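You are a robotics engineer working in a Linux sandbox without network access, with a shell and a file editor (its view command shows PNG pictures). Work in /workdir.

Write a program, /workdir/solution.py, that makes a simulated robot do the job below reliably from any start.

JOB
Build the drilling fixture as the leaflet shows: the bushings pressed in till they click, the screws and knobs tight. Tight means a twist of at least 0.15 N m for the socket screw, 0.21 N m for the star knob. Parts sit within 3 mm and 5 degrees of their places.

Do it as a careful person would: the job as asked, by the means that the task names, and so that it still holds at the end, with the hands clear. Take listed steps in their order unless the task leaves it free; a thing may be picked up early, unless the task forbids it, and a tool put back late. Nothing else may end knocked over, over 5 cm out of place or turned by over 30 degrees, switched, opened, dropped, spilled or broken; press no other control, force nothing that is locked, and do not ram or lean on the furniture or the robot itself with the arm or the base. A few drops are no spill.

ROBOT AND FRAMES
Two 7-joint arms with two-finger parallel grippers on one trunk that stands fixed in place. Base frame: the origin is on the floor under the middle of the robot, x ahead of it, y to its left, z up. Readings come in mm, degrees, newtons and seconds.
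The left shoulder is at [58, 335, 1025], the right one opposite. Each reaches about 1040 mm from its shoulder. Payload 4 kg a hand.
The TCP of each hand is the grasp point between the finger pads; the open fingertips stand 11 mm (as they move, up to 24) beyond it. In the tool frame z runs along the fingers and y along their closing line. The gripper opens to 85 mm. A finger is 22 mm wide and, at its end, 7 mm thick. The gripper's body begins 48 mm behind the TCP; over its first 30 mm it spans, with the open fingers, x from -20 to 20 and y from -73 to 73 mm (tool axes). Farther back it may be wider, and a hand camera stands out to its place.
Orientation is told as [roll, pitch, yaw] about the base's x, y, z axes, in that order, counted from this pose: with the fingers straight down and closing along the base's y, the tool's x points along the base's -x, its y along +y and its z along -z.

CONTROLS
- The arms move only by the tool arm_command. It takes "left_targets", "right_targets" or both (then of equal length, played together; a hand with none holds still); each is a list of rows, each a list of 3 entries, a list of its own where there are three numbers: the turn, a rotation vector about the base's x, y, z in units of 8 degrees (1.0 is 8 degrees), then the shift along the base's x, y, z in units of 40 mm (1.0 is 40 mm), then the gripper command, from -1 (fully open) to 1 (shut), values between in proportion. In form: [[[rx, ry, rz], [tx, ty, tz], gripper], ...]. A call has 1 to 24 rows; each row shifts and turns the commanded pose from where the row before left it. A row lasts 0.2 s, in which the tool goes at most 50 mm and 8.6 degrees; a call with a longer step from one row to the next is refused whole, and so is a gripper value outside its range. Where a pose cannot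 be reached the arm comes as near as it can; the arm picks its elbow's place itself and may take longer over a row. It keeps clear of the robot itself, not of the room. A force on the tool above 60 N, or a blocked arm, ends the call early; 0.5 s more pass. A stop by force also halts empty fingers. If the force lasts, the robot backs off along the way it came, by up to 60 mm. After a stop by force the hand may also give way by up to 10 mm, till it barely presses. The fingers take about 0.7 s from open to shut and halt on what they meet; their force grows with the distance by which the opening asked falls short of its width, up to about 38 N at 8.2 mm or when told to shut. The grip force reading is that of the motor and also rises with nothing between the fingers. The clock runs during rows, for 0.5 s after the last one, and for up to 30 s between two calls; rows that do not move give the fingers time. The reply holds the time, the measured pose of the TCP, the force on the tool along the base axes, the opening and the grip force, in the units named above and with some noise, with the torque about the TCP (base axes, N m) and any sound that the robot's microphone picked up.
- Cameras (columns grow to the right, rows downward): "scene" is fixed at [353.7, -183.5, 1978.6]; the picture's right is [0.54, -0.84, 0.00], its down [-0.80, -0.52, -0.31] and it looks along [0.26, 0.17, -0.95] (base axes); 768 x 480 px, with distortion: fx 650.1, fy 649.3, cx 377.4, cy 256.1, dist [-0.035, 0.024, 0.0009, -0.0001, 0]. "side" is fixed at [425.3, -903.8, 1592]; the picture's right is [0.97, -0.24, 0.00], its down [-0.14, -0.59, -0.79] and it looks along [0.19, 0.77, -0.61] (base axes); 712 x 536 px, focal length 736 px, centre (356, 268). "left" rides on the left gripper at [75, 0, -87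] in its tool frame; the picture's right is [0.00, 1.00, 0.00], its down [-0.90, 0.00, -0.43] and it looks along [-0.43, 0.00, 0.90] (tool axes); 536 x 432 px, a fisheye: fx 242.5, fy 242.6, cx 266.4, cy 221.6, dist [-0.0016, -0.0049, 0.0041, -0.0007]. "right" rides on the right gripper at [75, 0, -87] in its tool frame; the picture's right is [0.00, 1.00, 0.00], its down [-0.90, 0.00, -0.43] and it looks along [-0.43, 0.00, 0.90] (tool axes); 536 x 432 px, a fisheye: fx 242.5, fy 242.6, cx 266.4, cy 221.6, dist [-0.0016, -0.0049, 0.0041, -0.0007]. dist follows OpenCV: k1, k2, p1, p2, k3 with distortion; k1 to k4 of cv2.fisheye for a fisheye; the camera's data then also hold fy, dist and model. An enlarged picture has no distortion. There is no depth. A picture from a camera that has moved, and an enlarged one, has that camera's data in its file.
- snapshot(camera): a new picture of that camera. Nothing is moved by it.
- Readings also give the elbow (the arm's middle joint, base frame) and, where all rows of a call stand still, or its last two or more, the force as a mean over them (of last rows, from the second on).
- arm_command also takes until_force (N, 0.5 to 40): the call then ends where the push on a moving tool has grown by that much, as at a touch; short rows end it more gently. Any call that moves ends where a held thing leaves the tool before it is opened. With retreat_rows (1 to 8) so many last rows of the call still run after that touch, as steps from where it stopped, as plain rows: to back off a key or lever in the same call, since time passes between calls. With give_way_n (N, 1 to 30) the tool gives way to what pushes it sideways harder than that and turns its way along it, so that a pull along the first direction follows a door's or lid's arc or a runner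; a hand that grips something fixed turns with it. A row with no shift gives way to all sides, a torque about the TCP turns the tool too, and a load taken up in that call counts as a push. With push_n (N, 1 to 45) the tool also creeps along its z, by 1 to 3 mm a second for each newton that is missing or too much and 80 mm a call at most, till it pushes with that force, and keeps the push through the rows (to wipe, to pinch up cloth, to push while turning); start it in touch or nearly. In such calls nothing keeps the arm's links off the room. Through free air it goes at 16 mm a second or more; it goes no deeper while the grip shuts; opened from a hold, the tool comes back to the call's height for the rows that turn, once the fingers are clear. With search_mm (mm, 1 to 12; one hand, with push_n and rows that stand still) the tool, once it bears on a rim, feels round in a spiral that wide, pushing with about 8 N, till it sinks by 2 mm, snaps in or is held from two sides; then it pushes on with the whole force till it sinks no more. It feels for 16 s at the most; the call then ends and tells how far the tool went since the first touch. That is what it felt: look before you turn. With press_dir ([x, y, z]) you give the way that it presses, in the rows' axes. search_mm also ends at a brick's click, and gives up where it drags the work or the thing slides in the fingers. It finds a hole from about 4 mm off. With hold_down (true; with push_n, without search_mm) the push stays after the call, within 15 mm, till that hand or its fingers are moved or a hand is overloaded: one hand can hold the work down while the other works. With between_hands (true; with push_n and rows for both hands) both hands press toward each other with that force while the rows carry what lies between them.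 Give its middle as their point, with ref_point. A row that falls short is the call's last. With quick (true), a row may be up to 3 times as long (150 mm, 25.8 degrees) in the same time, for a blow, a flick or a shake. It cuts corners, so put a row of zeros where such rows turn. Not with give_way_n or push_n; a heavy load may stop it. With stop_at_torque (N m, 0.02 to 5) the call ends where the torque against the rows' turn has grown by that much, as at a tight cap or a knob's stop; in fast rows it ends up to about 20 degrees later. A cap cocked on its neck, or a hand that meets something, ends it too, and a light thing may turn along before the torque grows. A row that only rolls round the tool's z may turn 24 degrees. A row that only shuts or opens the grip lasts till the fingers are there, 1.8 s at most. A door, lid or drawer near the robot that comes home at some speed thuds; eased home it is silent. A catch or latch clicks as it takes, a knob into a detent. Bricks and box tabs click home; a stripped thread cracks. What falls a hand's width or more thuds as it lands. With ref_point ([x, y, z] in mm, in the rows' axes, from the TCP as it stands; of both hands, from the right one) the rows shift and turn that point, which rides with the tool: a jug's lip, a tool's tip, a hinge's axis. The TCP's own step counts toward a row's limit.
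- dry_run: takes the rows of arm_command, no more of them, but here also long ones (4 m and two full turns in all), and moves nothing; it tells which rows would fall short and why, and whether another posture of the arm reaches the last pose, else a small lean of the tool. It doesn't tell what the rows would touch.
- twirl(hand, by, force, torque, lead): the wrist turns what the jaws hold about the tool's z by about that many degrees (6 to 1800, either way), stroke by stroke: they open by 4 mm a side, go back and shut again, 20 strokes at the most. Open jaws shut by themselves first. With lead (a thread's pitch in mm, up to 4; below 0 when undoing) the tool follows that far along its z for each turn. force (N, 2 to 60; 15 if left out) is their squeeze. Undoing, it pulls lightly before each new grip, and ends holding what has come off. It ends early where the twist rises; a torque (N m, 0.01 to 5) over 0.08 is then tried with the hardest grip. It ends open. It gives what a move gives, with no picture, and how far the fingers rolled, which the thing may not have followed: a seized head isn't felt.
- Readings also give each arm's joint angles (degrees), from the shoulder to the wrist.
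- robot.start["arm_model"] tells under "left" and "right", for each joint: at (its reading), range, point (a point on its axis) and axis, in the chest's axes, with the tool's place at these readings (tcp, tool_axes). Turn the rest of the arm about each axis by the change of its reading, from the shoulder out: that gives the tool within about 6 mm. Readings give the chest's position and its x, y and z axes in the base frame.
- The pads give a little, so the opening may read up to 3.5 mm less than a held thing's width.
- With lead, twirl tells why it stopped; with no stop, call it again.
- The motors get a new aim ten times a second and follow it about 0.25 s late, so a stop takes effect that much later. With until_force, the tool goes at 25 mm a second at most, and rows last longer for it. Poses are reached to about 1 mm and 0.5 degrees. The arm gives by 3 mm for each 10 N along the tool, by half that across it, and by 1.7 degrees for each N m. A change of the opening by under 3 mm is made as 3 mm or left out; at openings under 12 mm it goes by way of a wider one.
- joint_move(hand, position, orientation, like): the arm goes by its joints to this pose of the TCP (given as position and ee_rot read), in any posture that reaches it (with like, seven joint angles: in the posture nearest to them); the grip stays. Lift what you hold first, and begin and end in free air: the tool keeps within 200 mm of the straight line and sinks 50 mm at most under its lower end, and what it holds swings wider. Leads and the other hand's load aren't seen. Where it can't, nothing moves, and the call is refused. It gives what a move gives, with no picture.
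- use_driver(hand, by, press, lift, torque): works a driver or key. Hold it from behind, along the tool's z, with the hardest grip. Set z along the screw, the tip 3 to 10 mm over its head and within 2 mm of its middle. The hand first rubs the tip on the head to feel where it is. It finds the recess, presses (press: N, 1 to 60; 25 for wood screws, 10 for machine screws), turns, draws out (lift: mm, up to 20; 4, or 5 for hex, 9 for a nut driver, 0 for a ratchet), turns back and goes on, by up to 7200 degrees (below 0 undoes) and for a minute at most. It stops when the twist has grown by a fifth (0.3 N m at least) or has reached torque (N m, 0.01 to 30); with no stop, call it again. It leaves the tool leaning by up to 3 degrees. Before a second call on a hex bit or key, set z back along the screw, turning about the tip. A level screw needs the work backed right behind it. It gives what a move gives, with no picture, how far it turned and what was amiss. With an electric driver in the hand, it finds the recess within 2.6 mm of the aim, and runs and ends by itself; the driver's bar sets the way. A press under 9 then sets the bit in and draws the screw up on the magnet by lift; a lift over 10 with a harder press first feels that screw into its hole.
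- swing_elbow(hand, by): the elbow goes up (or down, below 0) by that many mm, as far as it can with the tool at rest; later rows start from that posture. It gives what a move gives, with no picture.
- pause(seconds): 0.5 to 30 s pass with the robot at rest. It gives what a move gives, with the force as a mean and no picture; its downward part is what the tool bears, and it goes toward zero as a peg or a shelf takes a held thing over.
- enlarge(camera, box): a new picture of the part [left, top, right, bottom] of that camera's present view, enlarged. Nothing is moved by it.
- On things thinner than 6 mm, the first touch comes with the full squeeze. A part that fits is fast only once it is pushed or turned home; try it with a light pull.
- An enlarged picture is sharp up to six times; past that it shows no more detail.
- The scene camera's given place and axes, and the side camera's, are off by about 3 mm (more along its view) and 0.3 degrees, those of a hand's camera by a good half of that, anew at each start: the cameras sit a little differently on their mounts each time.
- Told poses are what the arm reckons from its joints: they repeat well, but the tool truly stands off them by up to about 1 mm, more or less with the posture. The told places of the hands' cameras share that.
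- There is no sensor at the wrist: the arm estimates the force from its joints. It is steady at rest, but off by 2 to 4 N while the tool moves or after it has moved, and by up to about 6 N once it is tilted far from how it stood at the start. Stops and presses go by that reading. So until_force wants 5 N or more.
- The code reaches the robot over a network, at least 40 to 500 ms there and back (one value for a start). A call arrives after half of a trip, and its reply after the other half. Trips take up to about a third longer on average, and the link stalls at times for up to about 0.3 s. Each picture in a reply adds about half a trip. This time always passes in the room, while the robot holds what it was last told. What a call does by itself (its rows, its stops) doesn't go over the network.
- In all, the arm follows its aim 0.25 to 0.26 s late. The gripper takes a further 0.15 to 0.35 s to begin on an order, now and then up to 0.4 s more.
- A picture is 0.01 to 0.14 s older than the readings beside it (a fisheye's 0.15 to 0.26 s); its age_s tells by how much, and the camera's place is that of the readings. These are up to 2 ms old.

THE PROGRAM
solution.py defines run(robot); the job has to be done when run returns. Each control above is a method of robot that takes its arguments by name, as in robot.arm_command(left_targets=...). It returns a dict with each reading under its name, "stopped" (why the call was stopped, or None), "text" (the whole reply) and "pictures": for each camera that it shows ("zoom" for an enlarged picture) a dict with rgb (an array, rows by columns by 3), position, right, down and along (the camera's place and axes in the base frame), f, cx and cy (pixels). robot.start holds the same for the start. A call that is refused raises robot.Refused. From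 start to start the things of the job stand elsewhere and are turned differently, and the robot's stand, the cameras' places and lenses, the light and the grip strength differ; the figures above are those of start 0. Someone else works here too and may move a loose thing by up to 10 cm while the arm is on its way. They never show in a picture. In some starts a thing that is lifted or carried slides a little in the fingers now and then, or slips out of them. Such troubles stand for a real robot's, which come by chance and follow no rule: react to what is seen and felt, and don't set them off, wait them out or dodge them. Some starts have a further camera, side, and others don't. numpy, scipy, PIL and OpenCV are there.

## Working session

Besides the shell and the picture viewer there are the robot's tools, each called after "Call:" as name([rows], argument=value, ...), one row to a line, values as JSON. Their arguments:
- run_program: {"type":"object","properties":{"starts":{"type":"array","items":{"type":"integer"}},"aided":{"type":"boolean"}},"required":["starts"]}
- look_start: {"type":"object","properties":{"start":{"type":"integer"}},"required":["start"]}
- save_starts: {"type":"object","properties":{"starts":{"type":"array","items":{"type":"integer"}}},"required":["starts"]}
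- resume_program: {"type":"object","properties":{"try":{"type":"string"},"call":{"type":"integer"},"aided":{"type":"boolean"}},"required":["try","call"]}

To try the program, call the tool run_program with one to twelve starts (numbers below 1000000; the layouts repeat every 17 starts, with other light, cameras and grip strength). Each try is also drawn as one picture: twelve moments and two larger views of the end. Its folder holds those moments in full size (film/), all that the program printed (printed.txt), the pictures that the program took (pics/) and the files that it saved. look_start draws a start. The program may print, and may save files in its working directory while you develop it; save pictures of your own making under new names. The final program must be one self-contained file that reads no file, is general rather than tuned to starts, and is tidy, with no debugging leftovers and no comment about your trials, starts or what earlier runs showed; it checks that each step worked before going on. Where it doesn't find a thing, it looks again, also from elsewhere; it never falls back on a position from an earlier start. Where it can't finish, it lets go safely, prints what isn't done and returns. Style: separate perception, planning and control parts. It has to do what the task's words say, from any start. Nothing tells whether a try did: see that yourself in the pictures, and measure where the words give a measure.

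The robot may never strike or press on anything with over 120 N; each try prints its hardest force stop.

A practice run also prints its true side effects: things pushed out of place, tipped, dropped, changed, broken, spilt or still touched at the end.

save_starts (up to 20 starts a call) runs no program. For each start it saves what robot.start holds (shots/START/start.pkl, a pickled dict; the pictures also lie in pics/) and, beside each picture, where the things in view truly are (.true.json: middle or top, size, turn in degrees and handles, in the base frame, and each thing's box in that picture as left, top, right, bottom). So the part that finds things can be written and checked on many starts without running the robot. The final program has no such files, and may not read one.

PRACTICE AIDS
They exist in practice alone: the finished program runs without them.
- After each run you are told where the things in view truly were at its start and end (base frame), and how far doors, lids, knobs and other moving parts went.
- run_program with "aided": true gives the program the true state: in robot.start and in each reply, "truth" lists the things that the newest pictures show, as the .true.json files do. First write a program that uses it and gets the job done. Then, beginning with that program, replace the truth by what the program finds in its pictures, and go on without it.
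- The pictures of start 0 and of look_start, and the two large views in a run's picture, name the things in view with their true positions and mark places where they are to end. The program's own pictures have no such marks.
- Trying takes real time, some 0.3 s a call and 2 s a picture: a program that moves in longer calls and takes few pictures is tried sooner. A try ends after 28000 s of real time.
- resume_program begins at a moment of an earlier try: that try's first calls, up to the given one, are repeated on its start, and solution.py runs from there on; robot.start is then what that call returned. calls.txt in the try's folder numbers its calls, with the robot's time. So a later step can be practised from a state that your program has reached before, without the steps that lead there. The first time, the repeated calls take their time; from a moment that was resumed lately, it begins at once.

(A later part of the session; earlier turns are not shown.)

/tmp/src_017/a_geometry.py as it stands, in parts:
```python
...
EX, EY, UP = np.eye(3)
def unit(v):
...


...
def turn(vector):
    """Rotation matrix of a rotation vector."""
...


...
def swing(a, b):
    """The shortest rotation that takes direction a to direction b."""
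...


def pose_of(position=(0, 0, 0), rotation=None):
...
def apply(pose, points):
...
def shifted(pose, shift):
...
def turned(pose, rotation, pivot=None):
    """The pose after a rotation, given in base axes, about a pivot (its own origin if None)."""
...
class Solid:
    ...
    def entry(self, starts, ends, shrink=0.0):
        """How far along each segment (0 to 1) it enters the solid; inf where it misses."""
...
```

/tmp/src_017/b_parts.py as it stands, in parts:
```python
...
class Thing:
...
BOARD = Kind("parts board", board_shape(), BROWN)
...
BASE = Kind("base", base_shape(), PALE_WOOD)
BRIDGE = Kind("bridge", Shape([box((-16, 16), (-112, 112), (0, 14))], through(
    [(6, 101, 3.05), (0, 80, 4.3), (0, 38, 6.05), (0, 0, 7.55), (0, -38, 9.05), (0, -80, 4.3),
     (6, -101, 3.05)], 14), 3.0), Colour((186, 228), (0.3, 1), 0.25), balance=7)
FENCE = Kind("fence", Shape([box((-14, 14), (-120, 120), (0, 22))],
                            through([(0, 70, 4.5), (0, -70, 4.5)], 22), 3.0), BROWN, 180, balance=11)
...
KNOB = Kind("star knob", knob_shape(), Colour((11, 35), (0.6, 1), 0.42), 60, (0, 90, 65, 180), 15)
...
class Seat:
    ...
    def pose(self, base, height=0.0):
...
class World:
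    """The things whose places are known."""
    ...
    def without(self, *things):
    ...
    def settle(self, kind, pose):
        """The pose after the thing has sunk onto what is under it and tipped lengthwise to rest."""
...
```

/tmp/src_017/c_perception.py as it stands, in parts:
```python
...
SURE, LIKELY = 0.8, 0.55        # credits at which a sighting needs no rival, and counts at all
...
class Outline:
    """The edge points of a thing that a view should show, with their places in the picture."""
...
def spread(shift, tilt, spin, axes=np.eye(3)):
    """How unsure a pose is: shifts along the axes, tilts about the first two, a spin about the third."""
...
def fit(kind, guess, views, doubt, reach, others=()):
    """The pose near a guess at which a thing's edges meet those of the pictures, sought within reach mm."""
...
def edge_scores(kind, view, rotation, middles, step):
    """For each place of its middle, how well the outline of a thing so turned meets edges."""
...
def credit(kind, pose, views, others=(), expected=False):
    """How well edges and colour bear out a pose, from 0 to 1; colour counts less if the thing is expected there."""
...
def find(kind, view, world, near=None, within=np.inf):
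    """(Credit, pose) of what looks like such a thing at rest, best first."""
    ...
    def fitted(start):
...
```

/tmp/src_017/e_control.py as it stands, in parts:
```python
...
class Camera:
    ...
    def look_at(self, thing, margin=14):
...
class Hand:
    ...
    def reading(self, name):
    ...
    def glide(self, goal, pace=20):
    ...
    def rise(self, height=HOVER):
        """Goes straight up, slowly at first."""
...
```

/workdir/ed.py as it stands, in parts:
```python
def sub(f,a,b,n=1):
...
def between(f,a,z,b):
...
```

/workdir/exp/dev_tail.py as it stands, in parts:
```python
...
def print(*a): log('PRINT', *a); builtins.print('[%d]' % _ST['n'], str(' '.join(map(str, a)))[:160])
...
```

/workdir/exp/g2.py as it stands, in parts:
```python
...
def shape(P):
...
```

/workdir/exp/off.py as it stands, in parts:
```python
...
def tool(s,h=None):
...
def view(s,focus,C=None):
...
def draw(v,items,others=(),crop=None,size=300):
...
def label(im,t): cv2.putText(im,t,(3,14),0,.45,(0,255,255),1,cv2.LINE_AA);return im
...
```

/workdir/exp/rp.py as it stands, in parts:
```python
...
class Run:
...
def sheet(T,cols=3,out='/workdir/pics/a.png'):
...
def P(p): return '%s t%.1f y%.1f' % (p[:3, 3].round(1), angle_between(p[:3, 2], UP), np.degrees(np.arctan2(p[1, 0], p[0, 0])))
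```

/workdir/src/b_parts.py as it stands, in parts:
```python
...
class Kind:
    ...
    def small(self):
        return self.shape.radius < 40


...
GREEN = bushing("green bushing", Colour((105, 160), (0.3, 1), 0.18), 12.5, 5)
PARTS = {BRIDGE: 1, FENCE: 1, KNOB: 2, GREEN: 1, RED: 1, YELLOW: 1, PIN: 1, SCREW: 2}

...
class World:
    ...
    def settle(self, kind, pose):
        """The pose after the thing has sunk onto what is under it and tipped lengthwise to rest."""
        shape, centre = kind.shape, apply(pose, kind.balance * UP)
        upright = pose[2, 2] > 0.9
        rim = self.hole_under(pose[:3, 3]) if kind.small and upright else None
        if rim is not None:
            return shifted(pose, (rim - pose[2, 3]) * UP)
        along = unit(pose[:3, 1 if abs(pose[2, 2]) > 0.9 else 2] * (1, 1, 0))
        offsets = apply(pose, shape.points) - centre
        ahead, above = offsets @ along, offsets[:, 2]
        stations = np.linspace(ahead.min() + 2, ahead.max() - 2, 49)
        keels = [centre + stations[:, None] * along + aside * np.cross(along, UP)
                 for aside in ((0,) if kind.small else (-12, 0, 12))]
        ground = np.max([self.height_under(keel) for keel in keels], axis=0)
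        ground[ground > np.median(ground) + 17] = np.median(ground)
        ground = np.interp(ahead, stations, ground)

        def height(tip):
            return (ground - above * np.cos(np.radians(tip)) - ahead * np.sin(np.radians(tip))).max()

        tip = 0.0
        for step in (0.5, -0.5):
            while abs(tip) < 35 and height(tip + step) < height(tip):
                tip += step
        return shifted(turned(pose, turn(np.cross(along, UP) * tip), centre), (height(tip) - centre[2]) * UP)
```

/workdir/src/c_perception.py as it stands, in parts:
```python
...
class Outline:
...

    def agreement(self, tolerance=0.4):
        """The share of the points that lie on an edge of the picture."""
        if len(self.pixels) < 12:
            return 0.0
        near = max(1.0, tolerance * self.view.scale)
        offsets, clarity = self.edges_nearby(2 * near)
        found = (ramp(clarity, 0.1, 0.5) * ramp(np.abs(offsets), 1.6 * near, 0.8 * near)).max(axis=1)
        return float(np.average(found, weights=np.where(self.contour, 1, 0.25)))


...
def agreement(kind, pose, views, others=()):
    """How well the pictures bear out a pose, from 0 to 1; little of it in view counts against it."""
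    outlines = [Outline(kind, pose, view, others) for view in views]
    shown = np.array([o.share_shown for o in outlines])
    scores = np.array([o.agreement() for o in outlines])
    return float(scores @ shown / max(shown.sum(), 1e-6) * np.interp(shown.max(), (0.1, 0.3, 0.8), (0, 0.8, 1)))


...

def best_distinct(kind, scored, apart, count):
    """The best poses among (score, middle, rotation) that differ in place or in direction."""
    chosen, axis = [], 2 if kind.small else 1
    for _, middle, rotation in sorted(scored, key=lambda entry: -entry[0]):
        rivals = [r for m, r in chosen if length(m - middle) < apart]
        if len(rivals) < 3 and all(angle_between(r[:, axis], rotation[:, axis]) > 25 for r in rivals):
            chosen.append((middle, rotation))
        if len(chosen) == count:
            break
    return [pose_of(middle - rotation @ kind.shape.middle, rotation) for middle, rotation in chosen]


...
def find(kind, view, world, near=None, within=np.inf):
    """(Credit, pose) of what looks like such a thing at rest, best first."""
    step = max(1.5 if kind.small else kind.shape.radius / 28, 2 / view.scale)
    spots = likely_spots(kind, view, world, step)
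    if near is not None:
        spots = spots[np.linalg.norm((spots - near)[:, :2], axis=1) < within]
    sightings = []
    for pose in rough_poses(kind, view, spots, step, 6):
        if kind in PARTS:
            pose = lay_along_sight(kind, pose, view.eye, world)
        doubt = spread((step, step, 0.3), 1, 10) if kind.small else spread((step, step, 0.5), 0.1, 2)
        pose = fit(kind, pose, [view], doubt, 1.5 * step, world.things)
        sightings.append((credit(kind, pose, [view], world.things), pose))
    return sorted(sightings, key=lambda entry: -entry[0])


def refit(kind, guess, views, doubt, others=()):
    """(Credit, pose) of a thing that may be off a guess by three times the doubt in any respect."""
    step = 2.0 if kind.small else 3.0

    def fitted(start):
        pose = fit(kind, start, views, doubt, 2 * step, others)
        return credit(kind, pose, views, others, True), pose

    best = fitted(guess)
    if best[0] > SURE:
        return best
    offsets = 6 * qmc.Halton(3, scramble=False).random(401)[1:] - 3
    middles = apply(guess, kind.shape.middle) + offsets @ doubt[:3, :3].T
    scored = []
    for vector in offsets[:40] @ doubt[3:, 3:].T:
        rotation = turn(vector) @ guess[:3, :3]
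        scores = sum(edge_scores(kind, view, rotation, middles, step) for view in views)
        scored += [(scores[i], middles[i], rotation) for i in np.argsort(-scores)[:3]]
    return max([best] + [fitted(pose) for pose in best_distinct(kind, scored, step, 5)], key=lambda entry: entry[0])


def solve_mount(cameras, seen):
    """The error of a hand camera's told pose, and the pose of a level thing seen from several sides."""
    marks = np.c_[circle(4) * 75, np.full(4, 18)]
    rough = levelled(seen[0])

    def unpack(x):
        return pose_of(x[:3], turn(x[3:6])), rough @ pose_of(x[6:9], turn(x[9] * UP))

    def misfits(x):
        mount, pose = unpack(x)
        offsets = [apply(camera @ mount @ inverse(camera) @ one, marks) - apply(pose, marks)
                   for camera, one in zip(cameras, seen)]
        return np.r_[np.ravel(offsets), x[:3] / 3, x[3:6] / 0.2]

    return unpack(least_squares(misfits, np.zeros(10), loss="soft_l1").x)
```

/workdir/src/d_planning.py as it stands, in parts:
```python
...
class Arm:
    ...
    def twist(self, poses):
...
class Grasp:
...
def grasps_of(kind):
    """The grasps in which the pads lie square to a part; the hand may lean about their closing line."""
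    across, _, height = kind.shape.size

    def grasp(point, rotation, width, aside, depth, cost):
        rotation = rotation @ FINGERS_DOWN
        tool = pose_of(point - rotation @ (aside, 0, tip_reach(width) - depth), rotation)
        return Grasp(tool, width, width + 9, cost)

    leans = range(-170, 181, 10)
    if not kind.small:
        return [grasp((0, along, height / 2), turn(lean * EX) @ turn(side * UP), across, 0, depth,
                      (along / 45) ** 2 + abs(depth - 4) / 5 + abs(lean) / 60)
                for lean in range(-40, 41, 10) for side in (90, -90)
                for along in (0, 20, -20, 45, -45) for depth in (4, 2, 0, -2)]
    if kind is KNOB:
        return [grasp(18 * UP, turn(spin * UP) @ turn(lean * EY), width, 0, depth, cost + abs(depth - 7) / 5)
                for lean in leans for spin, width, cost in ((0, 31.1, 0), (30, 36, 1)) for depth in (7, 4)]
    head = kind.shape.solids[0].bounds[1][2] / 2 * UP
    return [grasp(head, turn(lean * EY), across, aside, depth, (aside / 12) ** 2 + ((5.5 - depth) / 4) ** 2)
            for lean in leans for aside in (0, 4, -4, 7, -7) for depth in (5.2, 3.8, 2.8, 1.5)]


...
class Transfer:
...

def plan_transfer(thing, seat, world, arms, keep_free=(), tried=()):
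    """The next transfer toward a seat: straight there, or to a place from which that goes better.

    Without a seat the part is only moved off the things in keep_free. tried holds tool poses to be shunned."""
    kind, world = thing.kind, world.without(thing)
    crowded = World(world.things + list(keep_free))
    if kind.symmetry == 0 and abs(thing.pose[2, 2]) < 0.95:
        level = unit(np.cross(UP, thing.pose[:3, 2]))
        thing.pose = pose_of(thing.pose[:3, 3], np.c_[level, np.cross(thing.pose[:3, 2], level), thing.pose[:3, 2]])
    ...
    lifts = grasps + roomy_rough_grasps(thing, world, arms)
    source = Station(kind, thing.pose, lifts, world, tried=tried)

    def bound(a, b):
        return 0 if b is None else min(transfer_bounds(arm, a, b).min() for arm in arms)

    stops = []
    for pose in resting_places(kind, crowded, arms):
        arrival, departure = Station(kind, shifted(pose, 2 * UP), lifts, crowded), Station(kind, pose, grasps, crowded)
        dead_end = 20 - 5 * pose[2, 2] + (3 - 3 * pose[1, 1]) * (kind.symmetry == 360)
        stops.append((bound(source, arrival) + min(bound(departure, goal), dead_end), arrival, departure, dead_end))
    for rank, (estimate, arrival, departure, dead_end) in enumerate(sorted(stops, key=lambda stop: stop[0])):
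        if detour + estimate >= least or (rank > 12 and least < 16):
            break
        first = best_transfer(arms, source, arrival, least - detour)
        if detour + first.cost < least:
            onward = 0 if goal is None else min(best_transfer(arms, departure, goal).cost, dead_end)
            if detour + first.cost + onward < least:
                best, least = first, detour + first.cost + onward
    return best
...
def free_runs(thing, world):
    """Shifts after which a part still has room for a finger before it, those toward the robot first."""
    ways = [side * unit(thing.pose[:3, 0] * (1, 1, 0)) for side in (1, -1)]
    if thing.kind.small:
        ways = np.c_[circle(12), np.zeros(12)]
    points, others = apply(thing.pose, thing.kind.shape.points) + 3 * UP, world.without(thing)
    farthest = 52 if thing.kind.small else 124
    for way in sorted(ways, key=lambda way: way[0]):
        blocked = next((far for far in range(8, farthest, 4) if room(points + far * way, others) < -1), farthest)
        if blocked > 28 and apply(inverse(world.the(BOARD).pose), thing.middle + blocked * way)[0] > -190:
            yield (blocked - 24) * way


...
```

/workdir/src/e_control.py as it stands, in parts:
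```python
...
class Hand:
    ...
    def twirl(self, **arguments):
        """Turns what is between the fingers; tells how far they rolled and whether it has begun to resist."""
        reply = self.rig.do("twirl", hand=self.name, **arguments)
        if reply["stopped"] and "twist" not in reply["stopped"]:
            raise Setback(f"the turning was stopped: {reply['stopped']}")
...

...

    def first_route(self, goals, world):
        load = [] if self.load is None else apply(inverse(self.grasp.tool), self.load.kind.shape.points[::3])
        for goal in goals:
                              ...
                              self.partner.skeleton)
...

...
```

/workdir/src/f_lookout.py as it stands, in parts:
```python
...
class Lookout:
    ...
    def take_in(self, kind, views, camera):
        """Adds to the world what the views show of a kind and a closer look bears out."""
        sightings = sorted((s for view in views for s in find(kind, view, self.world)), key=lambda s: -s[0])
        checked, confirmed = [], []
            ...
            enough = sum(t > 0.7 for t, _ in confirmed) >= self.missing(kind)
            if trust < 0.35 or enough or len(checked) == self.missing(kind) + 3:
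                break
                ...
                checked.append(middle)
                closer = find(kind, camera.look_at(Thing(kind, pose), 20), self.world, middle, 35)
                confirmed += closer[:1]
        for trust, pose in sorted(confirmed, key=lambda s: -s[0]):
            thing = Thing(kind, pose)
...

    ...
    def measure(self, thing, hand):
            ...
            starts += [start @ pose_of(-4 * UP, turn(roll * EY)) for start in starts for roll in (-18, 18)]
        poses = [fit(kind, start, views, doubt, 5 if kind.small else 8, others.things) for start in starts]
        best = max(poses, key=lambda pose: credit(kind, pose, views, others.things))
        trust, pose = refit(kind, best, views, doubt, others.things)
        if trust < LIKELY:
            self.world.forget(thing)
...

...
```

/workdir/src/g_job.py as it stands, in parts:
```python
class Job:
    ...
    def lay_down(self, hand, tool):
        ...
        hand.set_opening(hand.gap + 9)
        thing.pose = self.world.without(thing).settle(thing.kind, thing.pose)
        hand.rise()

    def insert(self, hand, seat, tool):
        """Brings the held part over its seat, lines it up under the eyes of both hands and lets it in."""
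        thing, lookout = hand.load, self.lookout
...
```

View /workdir/pics/a.png

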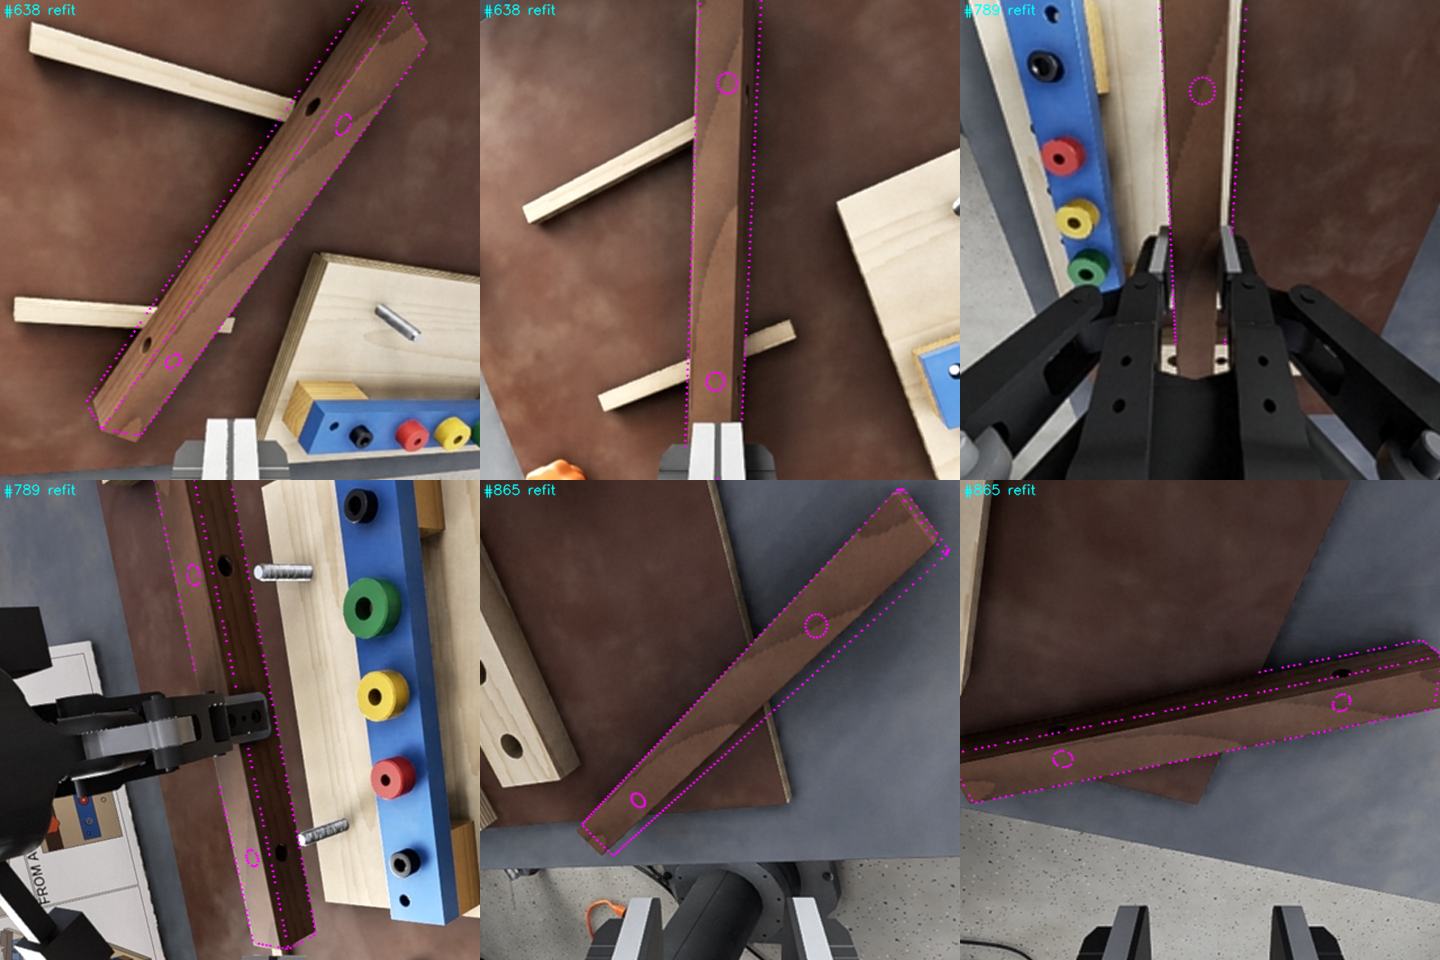

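```bash
cd /workdir && export OMP_NUM_THREADS=1 && cp -r src /tmp/src_018 && cat ed.py && cat > /tmp/e.py <<'E'
from ed import *
sub('b',"""        return self.shape.radius < 40
""","""        return self.shape.radius < 40
""") if False else None
sub('b',"along = unit(pose[:3, 1 if abs(pose[2, 2]) > 0.9 else 2] * (1, 1, 0))","along = unit(pose[:3, 2 if kind.small and abs(pose[2, 2]) <= 0.9 else 1] * (1, 1, 0))")
sub('b',"PARTS = {BRIDGE: 1,","BARS = BRIDGE, FENCE\nPARTS = {BRIDGE: 1,")
sub('c','''    def agreement(self, tolerance=0.4):
        """The share of the points that lie on an edge of the picture."""
''','''    def runs_along(self, other):
        """Which of the points lie on another outline."""
        gaps = (self.pixels[:, None] - other.pixels) / self.view.scale
        return ((np.abs((gaps * other.normals).sum(axis=2)) < 2) & (np.abs(gaps).max(axis=2) < 4)
                & (np.abs(self.normals @ other.normals.T) > 0.98)).any(axis=1)

    def agreement(self, rivals=(), tolerance=0.4):
        """The share of the points that lie on an edge of the picture, not counting the edges of rival outlines."""
''')
sub('c','''        return float(np.average(found, weights=np.where(self.contour, 1, 0.25)))
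''','''        weights = np.where(self.contour, 1, 0.25)
        for rival in rivals:
            weights[self.runs_along(rival)] = 0.01
        return float(np.average(found, weights=weights))
''')
sub('c','''    scores = np.array([o.agreement() for o in outlines])
''','''    rivals = [t for t in others if kind in BARS and t.kind in (BOARD, BASE)]
    scores = np.array([o.agreement([Outline(t.kind, t.pose, o.view, (), 1500) for t in rivals]) for o in outlines])
''')
sub('c','''def solve_mount(''','''def fit_askew(kind, level, views, others=()):
    """(Credit, pose) of a bar that may be propped up or rolled over, and looks like a level pose in the first view."""
    middle, eye = kind.shape.middle, views[0].eye
    ends = apply(level, middle + np.outer((0.5, -0.5), EY * kind.shape.size[1]))
    upward = (eye - ends) / (eye - ends)[:, 2:]
    rises, asides = np.mgrid[-16:33:4, -4:5:2].reshape(2, -1, 1)
    middles = ends.mean(axis=0) + rises * upward.mean(axis=0) + asides * unit(np.cross(level[:3, 1], UP))
    starts = []
    for roll in range(-90, 90, 15):
        scored = []
        for prop in range(-28, 29, 4):
            rotation = swing(level[:3, 1], ends[0] - ends[1] + prop * upward.sum(axis=0)) @ level[:3, :3] @ turn(roll * EY)
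            scores = sum(edge_scores(kind, view, rotation, middles, 3) for view in views)
            scores -= (np.abs(rises[:, 0]) + abs(prop)) / 1500
            scored.append((scores.max(), pose_of(middles[scores.argmax()] - rotation @ middle, rotation)))
        starts.append(max(scored, key=lambda entry: entry[0]))
    poses = [fit(kind, start, views, spread(3, (2, 6), 2, start[:3, :3]), 6, others)
             for _, start in sorted(starts, key=lambda entry: -entry[0])[:8]]
    best = max(poses, key=lambda pose: credit(kind, pose, views, others))
    flips = [turned(best, turn(180 * axis), apply(best, middle)) for axis in (0 * UP, *best[:3, :3].T)]
    return max(((credit(kind, pose, views, others), pose) for pose in flips), key=lambda entry: entry[0] + entry[1][2, 2] / 100)


def solve_mount(''')
E
PYTHONPATH=. python3 /tmp/e.py; cat > /tmp/a.py <<'E'
exec(open('/workdir/exp/rp.py').read())
T=[]
def one(R,i,show=True):
    n,a,r=R[i]
    if n=='find':
        t=time.time();r2=find(*a);t1=time.time()
        c,p=fit_askew(a[0],r2[0][1],[a[1]],a[2].things)
        print(i,'old %.2f'%r[0][0],'new %.2f'%r2[0][0],P(r2[0][1]),'askew %.2f'%c,P(p),apply(p,a[0].shape.middle),'%.1f %.1f'%(t1-t,time.time()-t1))
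        if show:T.append(label(draw(a[1],[(a[0],p)],a[2].things,(apply(p,a[0].shape.middle),130),400),f'{i} {c:.2f}'))
    else:
        kind,guess,views,doubt,others=a
        s=find(kind,views[0],World(others),apply(guess,kind.shape.middle),30)
        t=time.time();c,p=fit_askew(kind,s[0][1],views,others)
        print(i,'old %.2f'%r[0],P(r[1]),'askew %.2f'%c,P(p),apply(p,kind.shape.middle),'%.1f'%(time.time()-t))
        if show:T.append(label(draw(views[0],[(kind,p)],others,(apply(p,kind.shape.middle),130),400),f'{i} {c:.2f}'))
R=Run('018_start36')
for i in (597,598,604,605,607,608): one(R,i,False)
for i in (609,613,638,865): one(R,i)
R=Run('018_start31')
for i in (252,269): one(R,i)
for i in (156,215,192): one(R,i,False)
sheet(T,3)
E
python3 /tmp/a.py
```

```text
def sub(f,a,b,n=1):
    import glob
    f=glob.glob('/workdir/src/'+f+'_*.py')[0] if len(f)==1 else f
    s=open(f).read(); assert s.count(a)>=1,('missing',f,a[:60]); assert n==0 or s.count(a)==n,('count',s.count(a),a[:60]); open(f,'w').write(s.replace(a,b))
def between(f,a,z,b):
    import glob
    f=glob.glob('/workdir/src/'+f+'_*.py')[0] if len(f)==1 else f
    s=open(f).read(); i=s.index(a); j=s.index(z,i+1) if z else len(s); open(f,'w').write(s[:i]+b+s[j:])
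597 old 0.48 new 0.48 [712.2  79.1 756.6] t0.0 y66.4 askew 0.91 [709.4  65.7 754.6] t88.1 y-151.7 [713.8   75.76 754.94] 4.0 0.9
598 old 0.58 new 0.28 [ 612.5 -222.4  771.6] t0.0 y179.5 askew 0.41 [ 607.6 -223.6  776.6] t78.1 y170.0 [ 618.39 -223.71  778.84] 3.6 0.6
604 old 0.42 new 0.15 [484.4 339.3 740.6] t0.0 y179.4 askew 0.21 [477.5 339.8 750.3] t81.7 y126.4 [488.33 339.93 751.85] 0.8 0.5
605 old 0.38 new 0.06 [ 809.2 -742.1  740.6] t0.0 y93.0 askew 0.19 [ 809.6 -745.5  738.2] t54.6 y75.1 [ 809.87 -754.49  744.57] 0.9 0.5
607 old 0.52 new 0.16 [ 702.1 -276.2  771.5] t0.1 y90.1 askew 0.37 [ 703.  -282.1  767.3] t11.8 y91.2 [ 701.76 -280.19  778.08] 0.8 0.9
608 old 0.47 new 0.37 [ 701.7 -279.2  771.6] t0.0 y94.2 askew 0.42 [ 703.9 -279.9  771.8] t6.0 y95.9 [ 702.85 -279.41  782.73] 0.9 0.9
609 old 0.47 new 0.47 [712.2  79.1 756.6] t0.1 y66.4 askew 0.96 [705.6  66.8 767.8] t88.9 y88.7 [710.04  76.86 768.03] 0.8 0.8
613 old 0.61 new 0.61 [711.1  79.1 756.9] t0.0 y66.1 askew 0.85 [706.   66.6 769.8] t90.0 y-22.7 [710.45  76.65 769.8 ] 0.7 0.8
638 old 0.51 [712.5  79.5 758.7] t15.1 y65.7 askew 0.85 [704.7  67.3 770.2] t90.9 y-108.9 [709.03  77.34 770.02] 1.6
865 old 0.50 [ 600.9 -429.3  746.7] t1.0 y30.1 askew 0.86 [ 593.9 -433.7  763.8] t90.3 y42.8 [ 603.4  -428.16  763.75] 1.4
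252 old 0.41 new 0.41 [740.3 403.6 749.8] t0.0 y92.7 askew 0.99 [741.2 404.  746. ] t19.1 y-86.3 [741.25 406.3  752.65] 0.8 0.7
269 old 0.35 new 0.36 [740.1 400.  749.7] t0.0 y-87.9 askew 0.93 [741.4 404.9 746.7] t19.0 y-87.0 [741.4  407.16 753.35] 0.7 0.6
156 old 0.99 [716.7 463.4 745. ] t4.1 y-118.3 askew 0.99 [716.7 463.4 745. ] t4.1 y-118.3 [716.71 463.93 752.01] 1.5
215 old 0.88 [765.  497.4 739.8] t0.3 y-107.2 askew 0.88 [765.1 497.4 739.8] t0.2 y-107.2 [765.07 497.46 746.78] 1.5
192 old 0.96 new 0.96 [764.6 496.  739.7] t0.1 y-107.2 askew 0.99 [765.  496.4 738.5] t0.6 y-107.1 [765.04 496.49 745.5 ] 0.8 0.7
```

View /workdir/pics/a.png

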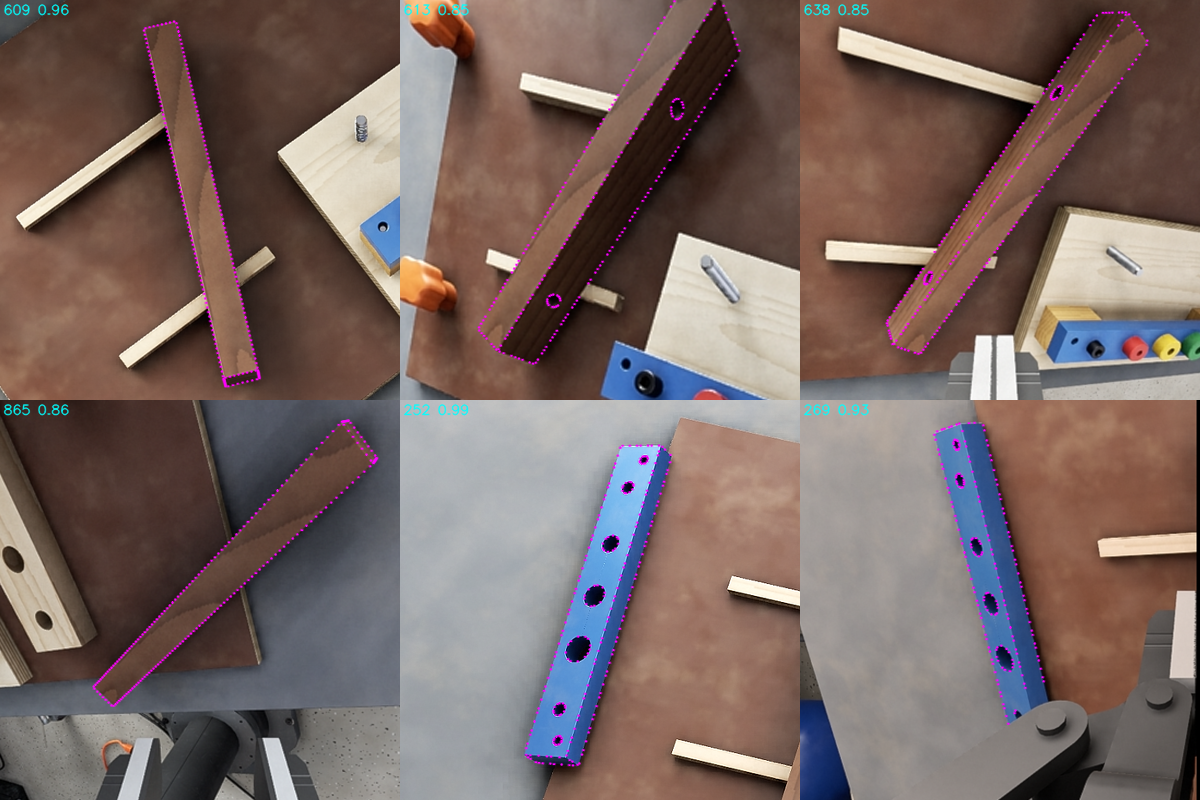

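```bash
cd /workdir && export OMP_NUM_THREADS=1 && cat runs/01[5-8]*/log.txt | grep "twirl" | grep -o "STOP .*" | sed -E "s/[0-9.]+/N/g; s/\{.*//" | sort | uniq -c; cat > /tmp/e.py <<'E'
from ed import *
# perception tidy
between('c','def fit_askew(','def solve_mount(','''def fit_askew(kind, guess, views, others=()):
    """(Credit, pose) of a bar that looks much like a guess in the first view, but may be propped up or rolled over."""
    middle, eye = kind.shape.middle, views[0].eye
    ends = apply(guess, middle + np.outer((0.5, -0.5), EY * kind.shape.size[1]))
    upward = (eye - ends) / (eye - ends)[:, 2:]
    rises, asides = np.mgrid[-16:33:4, -4:5:2].reshape(2, -1, 1)
    middles = ends.mean(axis=0) + rises * upward.mean(axis=0) + asides * unit(np.cross(guess[:3, 1], UP))

    def placed(prop, roll):
        along = ends[0] - ends[1] + prop * upward.sum(axis=0)
        rotation = swing(guess[:3, 1], along) @ guess[:3, :3] @ turn(roll * EY)
        scores = sum(edge_scores(kind, view, rotation, middles, 3) for view in views)
        scores -= (np.abs(rises[:, 0]) + abs(prop)) / 1500
        return scores.max(), pose_of(middles[scores.argmax()] - rotation @ middle, rotation)

    starts = ranked(ranked(placed(prop, roll) for prop in range(-28, 29, 4))[0] for roll in range(-90, 90, 15))
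    poses = [fit(kind, start, views, spread(3, (2, 6), 2, start[:3, :3]), 6, others) for _, start in starts[:8]]
    best = max(poses, key=lambda pose: credit(kind, pose, views, others))
    flips = [turned(best, turn(180 * axis), apply(best, middle)) for axis in (0 * UP, *best[:3, :3].T)]
    best = max(flips, key=lambda pose: credit(kind, pose, views, others) + pose[2, 2] / 100)
    return credit(kind, best, views, others), best


''')
sub('c','''def best_distinct(''','''def ranked(scored):
    """Entries that begin with a score, the highest first."""
    return sorted(scored, key=lambda entry: -entry[0])


def best_distinct(''')
sub('c',"in sorted(scored, key=lambda entry: -entry[0]):","in ranked(scored):")
sub('c',"return sorted(sightings, key=lambda entry: -entry[0])","return ranked(sightings)")
sub('c',"return max([best] + [fitted(pose) for pose in best_distinct(kind, scored, step, 5)], key=lambda entry: entry[0])","return ranked([best] + [fitted(pose) for pose in best_distinct(kind, scored, step, 5)])[0]")
# lookout
sub('f',"sightings = sorted((s for view in views for s in find(kind, view, self.world)), key=lambda s: -s[0])","sightings = ranked(sighting for view in views for sighting in find(kind, view, self.world))")
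sub('f',"if trust < 0.35 or enough or","if trust < (0.35 if kind.small else 0.25) or enough or")
sub('f','''                closer = find(kind, camera.look_at(Thing(kind, pose), 20), self.world, middle, 35)
                confirmed += closer[:1]
        for trust, pose in sorted(confirmed, key=lambda s: -s[0]):''','''                view = camera.look_at(Thing(kind, pose), 20)
                closer = find(kind, view, self.world, middle, 35)[:1]
                if kind in BARS and closer and closer[0][0] < SURE:
                    closer.append(fit_askew(kind, closer[0][1], [view], self.world.things))
                confirmed += ranked(closer)[:1]
        for trust, pose in ranked(confirmed):''')
sub('f','''        if not kind.small:
            starts += [start @ pose_of(-4 * UP, turn(roll * EY)) for start in starts for roll in (-18, 18)]
        poses = [fit(kind, start, views, doubt, 5 if kind.small else 8, others.things) for start in starts]
''','''        poses = [fit(kind, start, views, doubt, 5 if kind.small else 8, others.things) for start in starts]
        if kind in BARS:
            poses += [fit_askew(kind, start, views, others.things)[1] for start in starts[:2]]
''')
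# planning
between('d','    if not kind.small:\n        return [grasp((0, along','    if kind is KNOB:','''    if kind in BARS:
        from_above = [(0, across, depth) for depth in (4, 2, 0, -2)]
        from_aside = [(roll, height, depth - across / 2) for roll in (90, -90) for depth in (12, 8)]
        return [grasp((0, along, height / 2), turn(roll * EY) @ turn(lean * EX) @ turn(side * UP), width, 0, depth,
                      (along / 45) ** 2 + abs(depth - 4) / 5 + abs(lean) / 60)
                for lean in range(-40, 41, 10) for side in (90, -90)
                for along in (0, 20, -20, 45, -45) for roll, width, depth in from_above + from_aside]
''')
sub('d','''def plan_transfer(''','''def release_poses(thing, rest):
    """Poses in which to let go of a part that is to come to a rest; a bar on its side is tipped past its balance."""
    poses = [rest]
    if thing.kind in BARS and thing.pose[2, 2] < 0.8:
        edge = thing.kind.shape.size[0] / 2 * EX
        poses = [turned(rest, turn(side * 40 * rest[:3, 1]), apply(rest, side * edge)) for side in (1, -1)]
    return [shifted(pose, 2 * UP) for pose in poses]


def plan_transfer(''')
sub('d','''        arrival, departure = Station(kind, shifted(pose, 2 * UP), lifts, crowded), Station(kind, pose, grasps, crowded)
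        dead_end = 20 - 5 * pose[2, 2] + (3 - 3 * pose[1, 1]) * (kind.symmetry == 360)
        stops.append((bound(source, arrival) + min(bound(departure, goal), dead_end), arrival, departure, dead_end))
''','''        departure = Station(kind, pose, grasps, crowded)
        dead_end = 20 - 5 * pose[2, 2] + (3 - 3 * pose[1, 1]) * (kind.symmetry == 360)
        for arrival in (Station(kind, release, lifts, crowded) for release in release_poses(thing, pose)):
            stops.append((bound(source, arrival) + min(bound(departure, goal), dead_end), arrival, departure, dead_end))
''')
sub('d',"ways = [side * unit(thing.pose[:3, 0] * (1, 1, 0)) for side in (1, -1)]","ways = [side * unit(np.cross(thing.pose[:3, 1], UP)) for side in (1, -1)]")
# control
sub('e','''if reply["stopped"] and "twist" not in reply["stopped"]:''','''if reply["stopped"] and not any(sign in reply["stopped"] for sign in ("twist", "turns too hard")):''')
sub('e','''    def first_route(self, goals, world):
''','''    def unwind(self):
        """Where it is unclear which way round the wrist is twisted, rolls it back toward the middle of its range."""
        if abs(self.arm.twist(self.pose)) > 160:
            roll = -40 * self.arm.side * np.sign(self.reading("joint angles")[6])
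            self.glide(turned(self.pose, turn(roll * self.pose[:3, 2])))

    def first_route(self, goals, world):
        self.unwind()
''')
sub('g','''        thing.pose = self.world.without(thing).settle(thing.kind, thing.pose)
        hand.rise()
''','''        thing.pose = self.world.without(thing).settle(thing.kind, thing.pose)
        if abs(tool[2, 1]) > 0.5:
            hand.glide(shifted(hand.pose, -24 * tool[:3, 2]), 3)
        hand.rise()
''')
E
PYTHONPATH=. python3 /tmp/e.py; cat exp/mock.py
```

```text
      1 STOP it turns too hard, or the strokes slip, at about N N m 
      4 STOP the grip shut on nothing 
     84 STOP the twist at the wrist rose to the torque asked for 
"""Whole job with ideal perception and kinematics only: python3 exp/mock.py [layouts]"""
exec(open('/workdir/exp/rp.py').read())
for f in sorted(glob.glob('/workdir/src/[e-g]_*.py')): exec(compile(open(f).read(),f,'exec'))
import builtins,traceback
def worlds():
    if os.path.exists('/workdir/exp/worlds.pkl'): return pickle.load(open('/workdir/exp/worlds.pkl','rb'))
    PO=pickle.load(open('/workdir/exp/poses.pkl','rb'));W={}
    for st in PO:
        w=setup(st)[3]
        for n,p in PO[st]: w.add(TN[n],p)
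        W[st]=w
    for st,d in((2,'011_start2'),(4,'015_start4'),(9,'010_start9'),(11,'011_start11')):
        R=Run(d);W[st]=R[[r[0] for r in R.rec].index('plan_transfer')][1][2]
    W={s:[(t.kind.name,t.pose) for t in w.things] for s,w in W.items()};pickle.dump(W,open('/workdir/exp/worlds.pkl','wb'));return W
WS=worlds()
class Bot:
    class Refused(Exception): pass
    def __init__(s): s.start=pickle.load(open('/workdir/shots/0/start.pkl','rb'));s.r=dict(s.start);s.width=0;s.rows=0
    def set(s,h,p):
        s.r=dict(s.r);s.r[h.name+'_position']=p[:3,3];s.r[h.name+'_ee_rot']=Rotation.from_matrix(p[:3,:3]@R0).as_euler('xyz',degrees=True)
        s.r[h.name+'_elbow']=h.arm.elbow(p,.6);s.r[h.name+'_joint angles']=h.arm.joints(p);return s.r
    def arm_command(s,**a):
        h=s.job.rig.hands['right_targets' in a];p=h.pose
        for r,t,g in a[h.name+'_targets']:
            assert length(r)*8<8.6 and length(t)*40<50;p=shifted(turned(p,turn(np.array(r)*8)),np.array(t)*40);s.rows+=1
        s.set(h,p);s.r[h.name+'_finger_gap']=(1-g)*42.5 if g<1 else s.width if h.gap>s.width else h.gap;return s.r
    def dry_run(s,**a): return {}
    def joint_move(s,**a): print('MEND');return s.r
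def top(w,name=''):
    im=np.full((450,1000,3),255,np.uint8)
    for t in w.things:
        for s in t.kind.shape.solids:
            p=apply(t.pose,s.corners);h=cv2.convexHull(np.c_[520-p[:,1],940-p[:,0]].astype(np.int32))
            cv2.polylines(im,[h],True,(0,0,255) if t.kind is BRIDGE else (255,0,0) if t.kind in PARTS else (0,0,0),1)
        if t.kind is BRIDGE: p=apply(t.pose,(0,100,0));cv2.circle(im,(int(520-p[1]),int(940-p[0])),5,(0,0,255),-1)
    return label(im,name)
def one(st,seed=0,only=False):
    out=[];globals()['print']=lambda *a:out.append(' '.join(map(str,a)))
    b=Bot();j=b.job=Job(b);w=j.world;L=j.lookout
    for n,p in WS[st]: w.add(KINDS[n],p.copy())
    rng=np.random.default_rng(seed)
    for t in [t for k in (SCREW,KNOB,BRIDGE,FENCE) for t in w.loose(k)] if seed>=100 else ():
        home=np.array({SCREW:(89,-195),KNOB:(0,305),BRIDGE:(0,250),FENCE:(0,182)}[t.kind]);o=w.without(t);B=w.the(BOARD).pose
        for _ in range(300):
            xy=rng.uniform((-180,-290),(185,455))
            if length(xy-home)>330: continue
            rot=turn(rng.uniform(0,360)*UP)@turn((83 if t.kind is SCREW else 90*(rng.random()<.08) if t.kind is KNOB else 0)*EX)
            p=o.settle(t.kind,pose_of(apply(B,(*xy,0))-rot@t.kind.shape.middle,rot));pts=apply(p,t.kind.shape.points)
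            if room(pts+2*UP,o)>.5 and room(pts,o.without(w.the(BOARD),w.the(BENCH)))>4 and pts[:,2].max()-B[2,3]<(38 if t.kind is KNOB else 15 if t.kind is SCREW else t.kind.shape.top+8) and pts[:,2].min()<B[2,3]+1 and (p[2,2]>.999 or t.kind.small or pts[:,2].min()<B[2,3]-5): t.pose=p;break
    for t in [t for t in w.things if t.kind in PARTS] if 0<seed<100 else ():
        for _ in range(20):
            p=turned(shifted(t.pose,np.r_[rng.uniform(-70,70,2),0]),turn(rng.uniform(-30,30)*UP));o=w.without(t)
            if t.kind in(RED,YELLOW,GREEN,PIN):
                if rng.random()<.6: break
                p=pose_of(p[:3,3],turn(rng.uniform(0,360)*UP)@turn(rng.choice(t.kind.tilts[1:])*EX))
            p=o.settle(t.kind,p)
            if room(apply(p,t.kind.shape.points)+3*UP,o)>1 and apply(p,t.kind.shape.points)[:,2].min()<751 and abs(p[2,2]-t.pose[2,2])<(2 if t.kind.small else .01): t.pose=p;break
    if only: return j
    def noisy(t,h):
        L.views_around(t,h)
        if seed: t.pose=L.rested(t.kind,turned(shifted(t.pose,rng.normal(0,(.4,.4,.8))),turn(rng.normal(0,1.5,3) if t.kind.small else t.pose[:3,:3]@rng.normal(0,(.2,1.2,.2))),t.middle),w.without(t))
    L.get_bearings=L.review=L.review_base=L.clear_view;L.measure=noisy;L.confirm=lambda *a:np.eye(4);L.measure_load=lambda *a:None
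    L.base_seen_by=lambda h:j.base;L.pair_of_views=lambda *a:[];Camera.look=lambda s,*a:type('V',(),dict(eye=s.pose[:3,3]))
    L.seated=lambda seat,t,v,base:inverse(seat.pose(base))@t.pose
    def srch(k): raise Setback('lost '+k.name)
    L.search=srch
    def fasten(seat):
        b.width=0;j.hover_over(seat,20);t=j.parts[seat];t.pose=pose_of(seat.pose(j.base)[:3,3],t.pose[:3,:3]);j.finished.add(seat);return True
    j.tighten=j.press=fasten;n=[0]
    def pt(*a):
        t=time.time();tr=PT(*a);n[0]+=1
        if tr.arm: b.width=tr.grasp.width
        if n[0]%2==0 and (tr.cost>2 or not tr.fitting): print('  ',a[0].kind.name,a[0].middle.round(),'NONE' if not tr.arm else '%s c%.1f l%.0f/%.0f w%.0f %s %.0fs'%(tr.arm.name[0]+('' if tr.grasp.exact else ' ROUGH%.1f'%tr.grasp.cost),tr.cost,angle_between(tr.pick[:3,2],-UP),angle_between(tr.put[:3,2],-UP),tr.grasp.width,'fit' if tr.fitting else (tr.put@inverse(tr.grasp.tool))[:3,3].round(),time.time()-t))
        return tr
    cache={}
    def PT(*a):
        if n[0]%2==0 or seed: cache[0]=PT0(*a)
        return cache[0]
    def ps(*a): b.width=32;return PS0(*a)
    def pp(*a): b.width=0;r=PP0(*a);print('   push',a[0].kind.name,a[1].round(),r is not None);return r
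    globals().update(plan_transfer=pt,plan_slide=ps,plan_push=pp);t0=time.time()
    try: j.build()
    except Setback as e: print('GIVEUP',e)
    except Exception: print(traceback.format_exc()[-900:])
    j.finish()
    return f'== {st}/{seed} picks {n[0]//2} rows {b.rows} {time.time()-t0:.0f}s\n'+'\n'.join(o for o in out if 'is built' not in o and (not seed or os.environ.get('V') or not o.startswith('   ') or 'NONE' in o or 'push' in o))
PT0,PS0,PP0=plan_transfer,plan_slide,plan_push
def job(a): return one(*map(int,a.split('/')))
if __name__=='__main__':
    from multiprocessing import Pool
    with Pool(int(os.environ.get("J",2))) as Q:
        for o in Q.imap(job,sys.argv[1:] or [str(s) for s in sorted(WS)]): builtins.print(o.strip(),flush=True)
```

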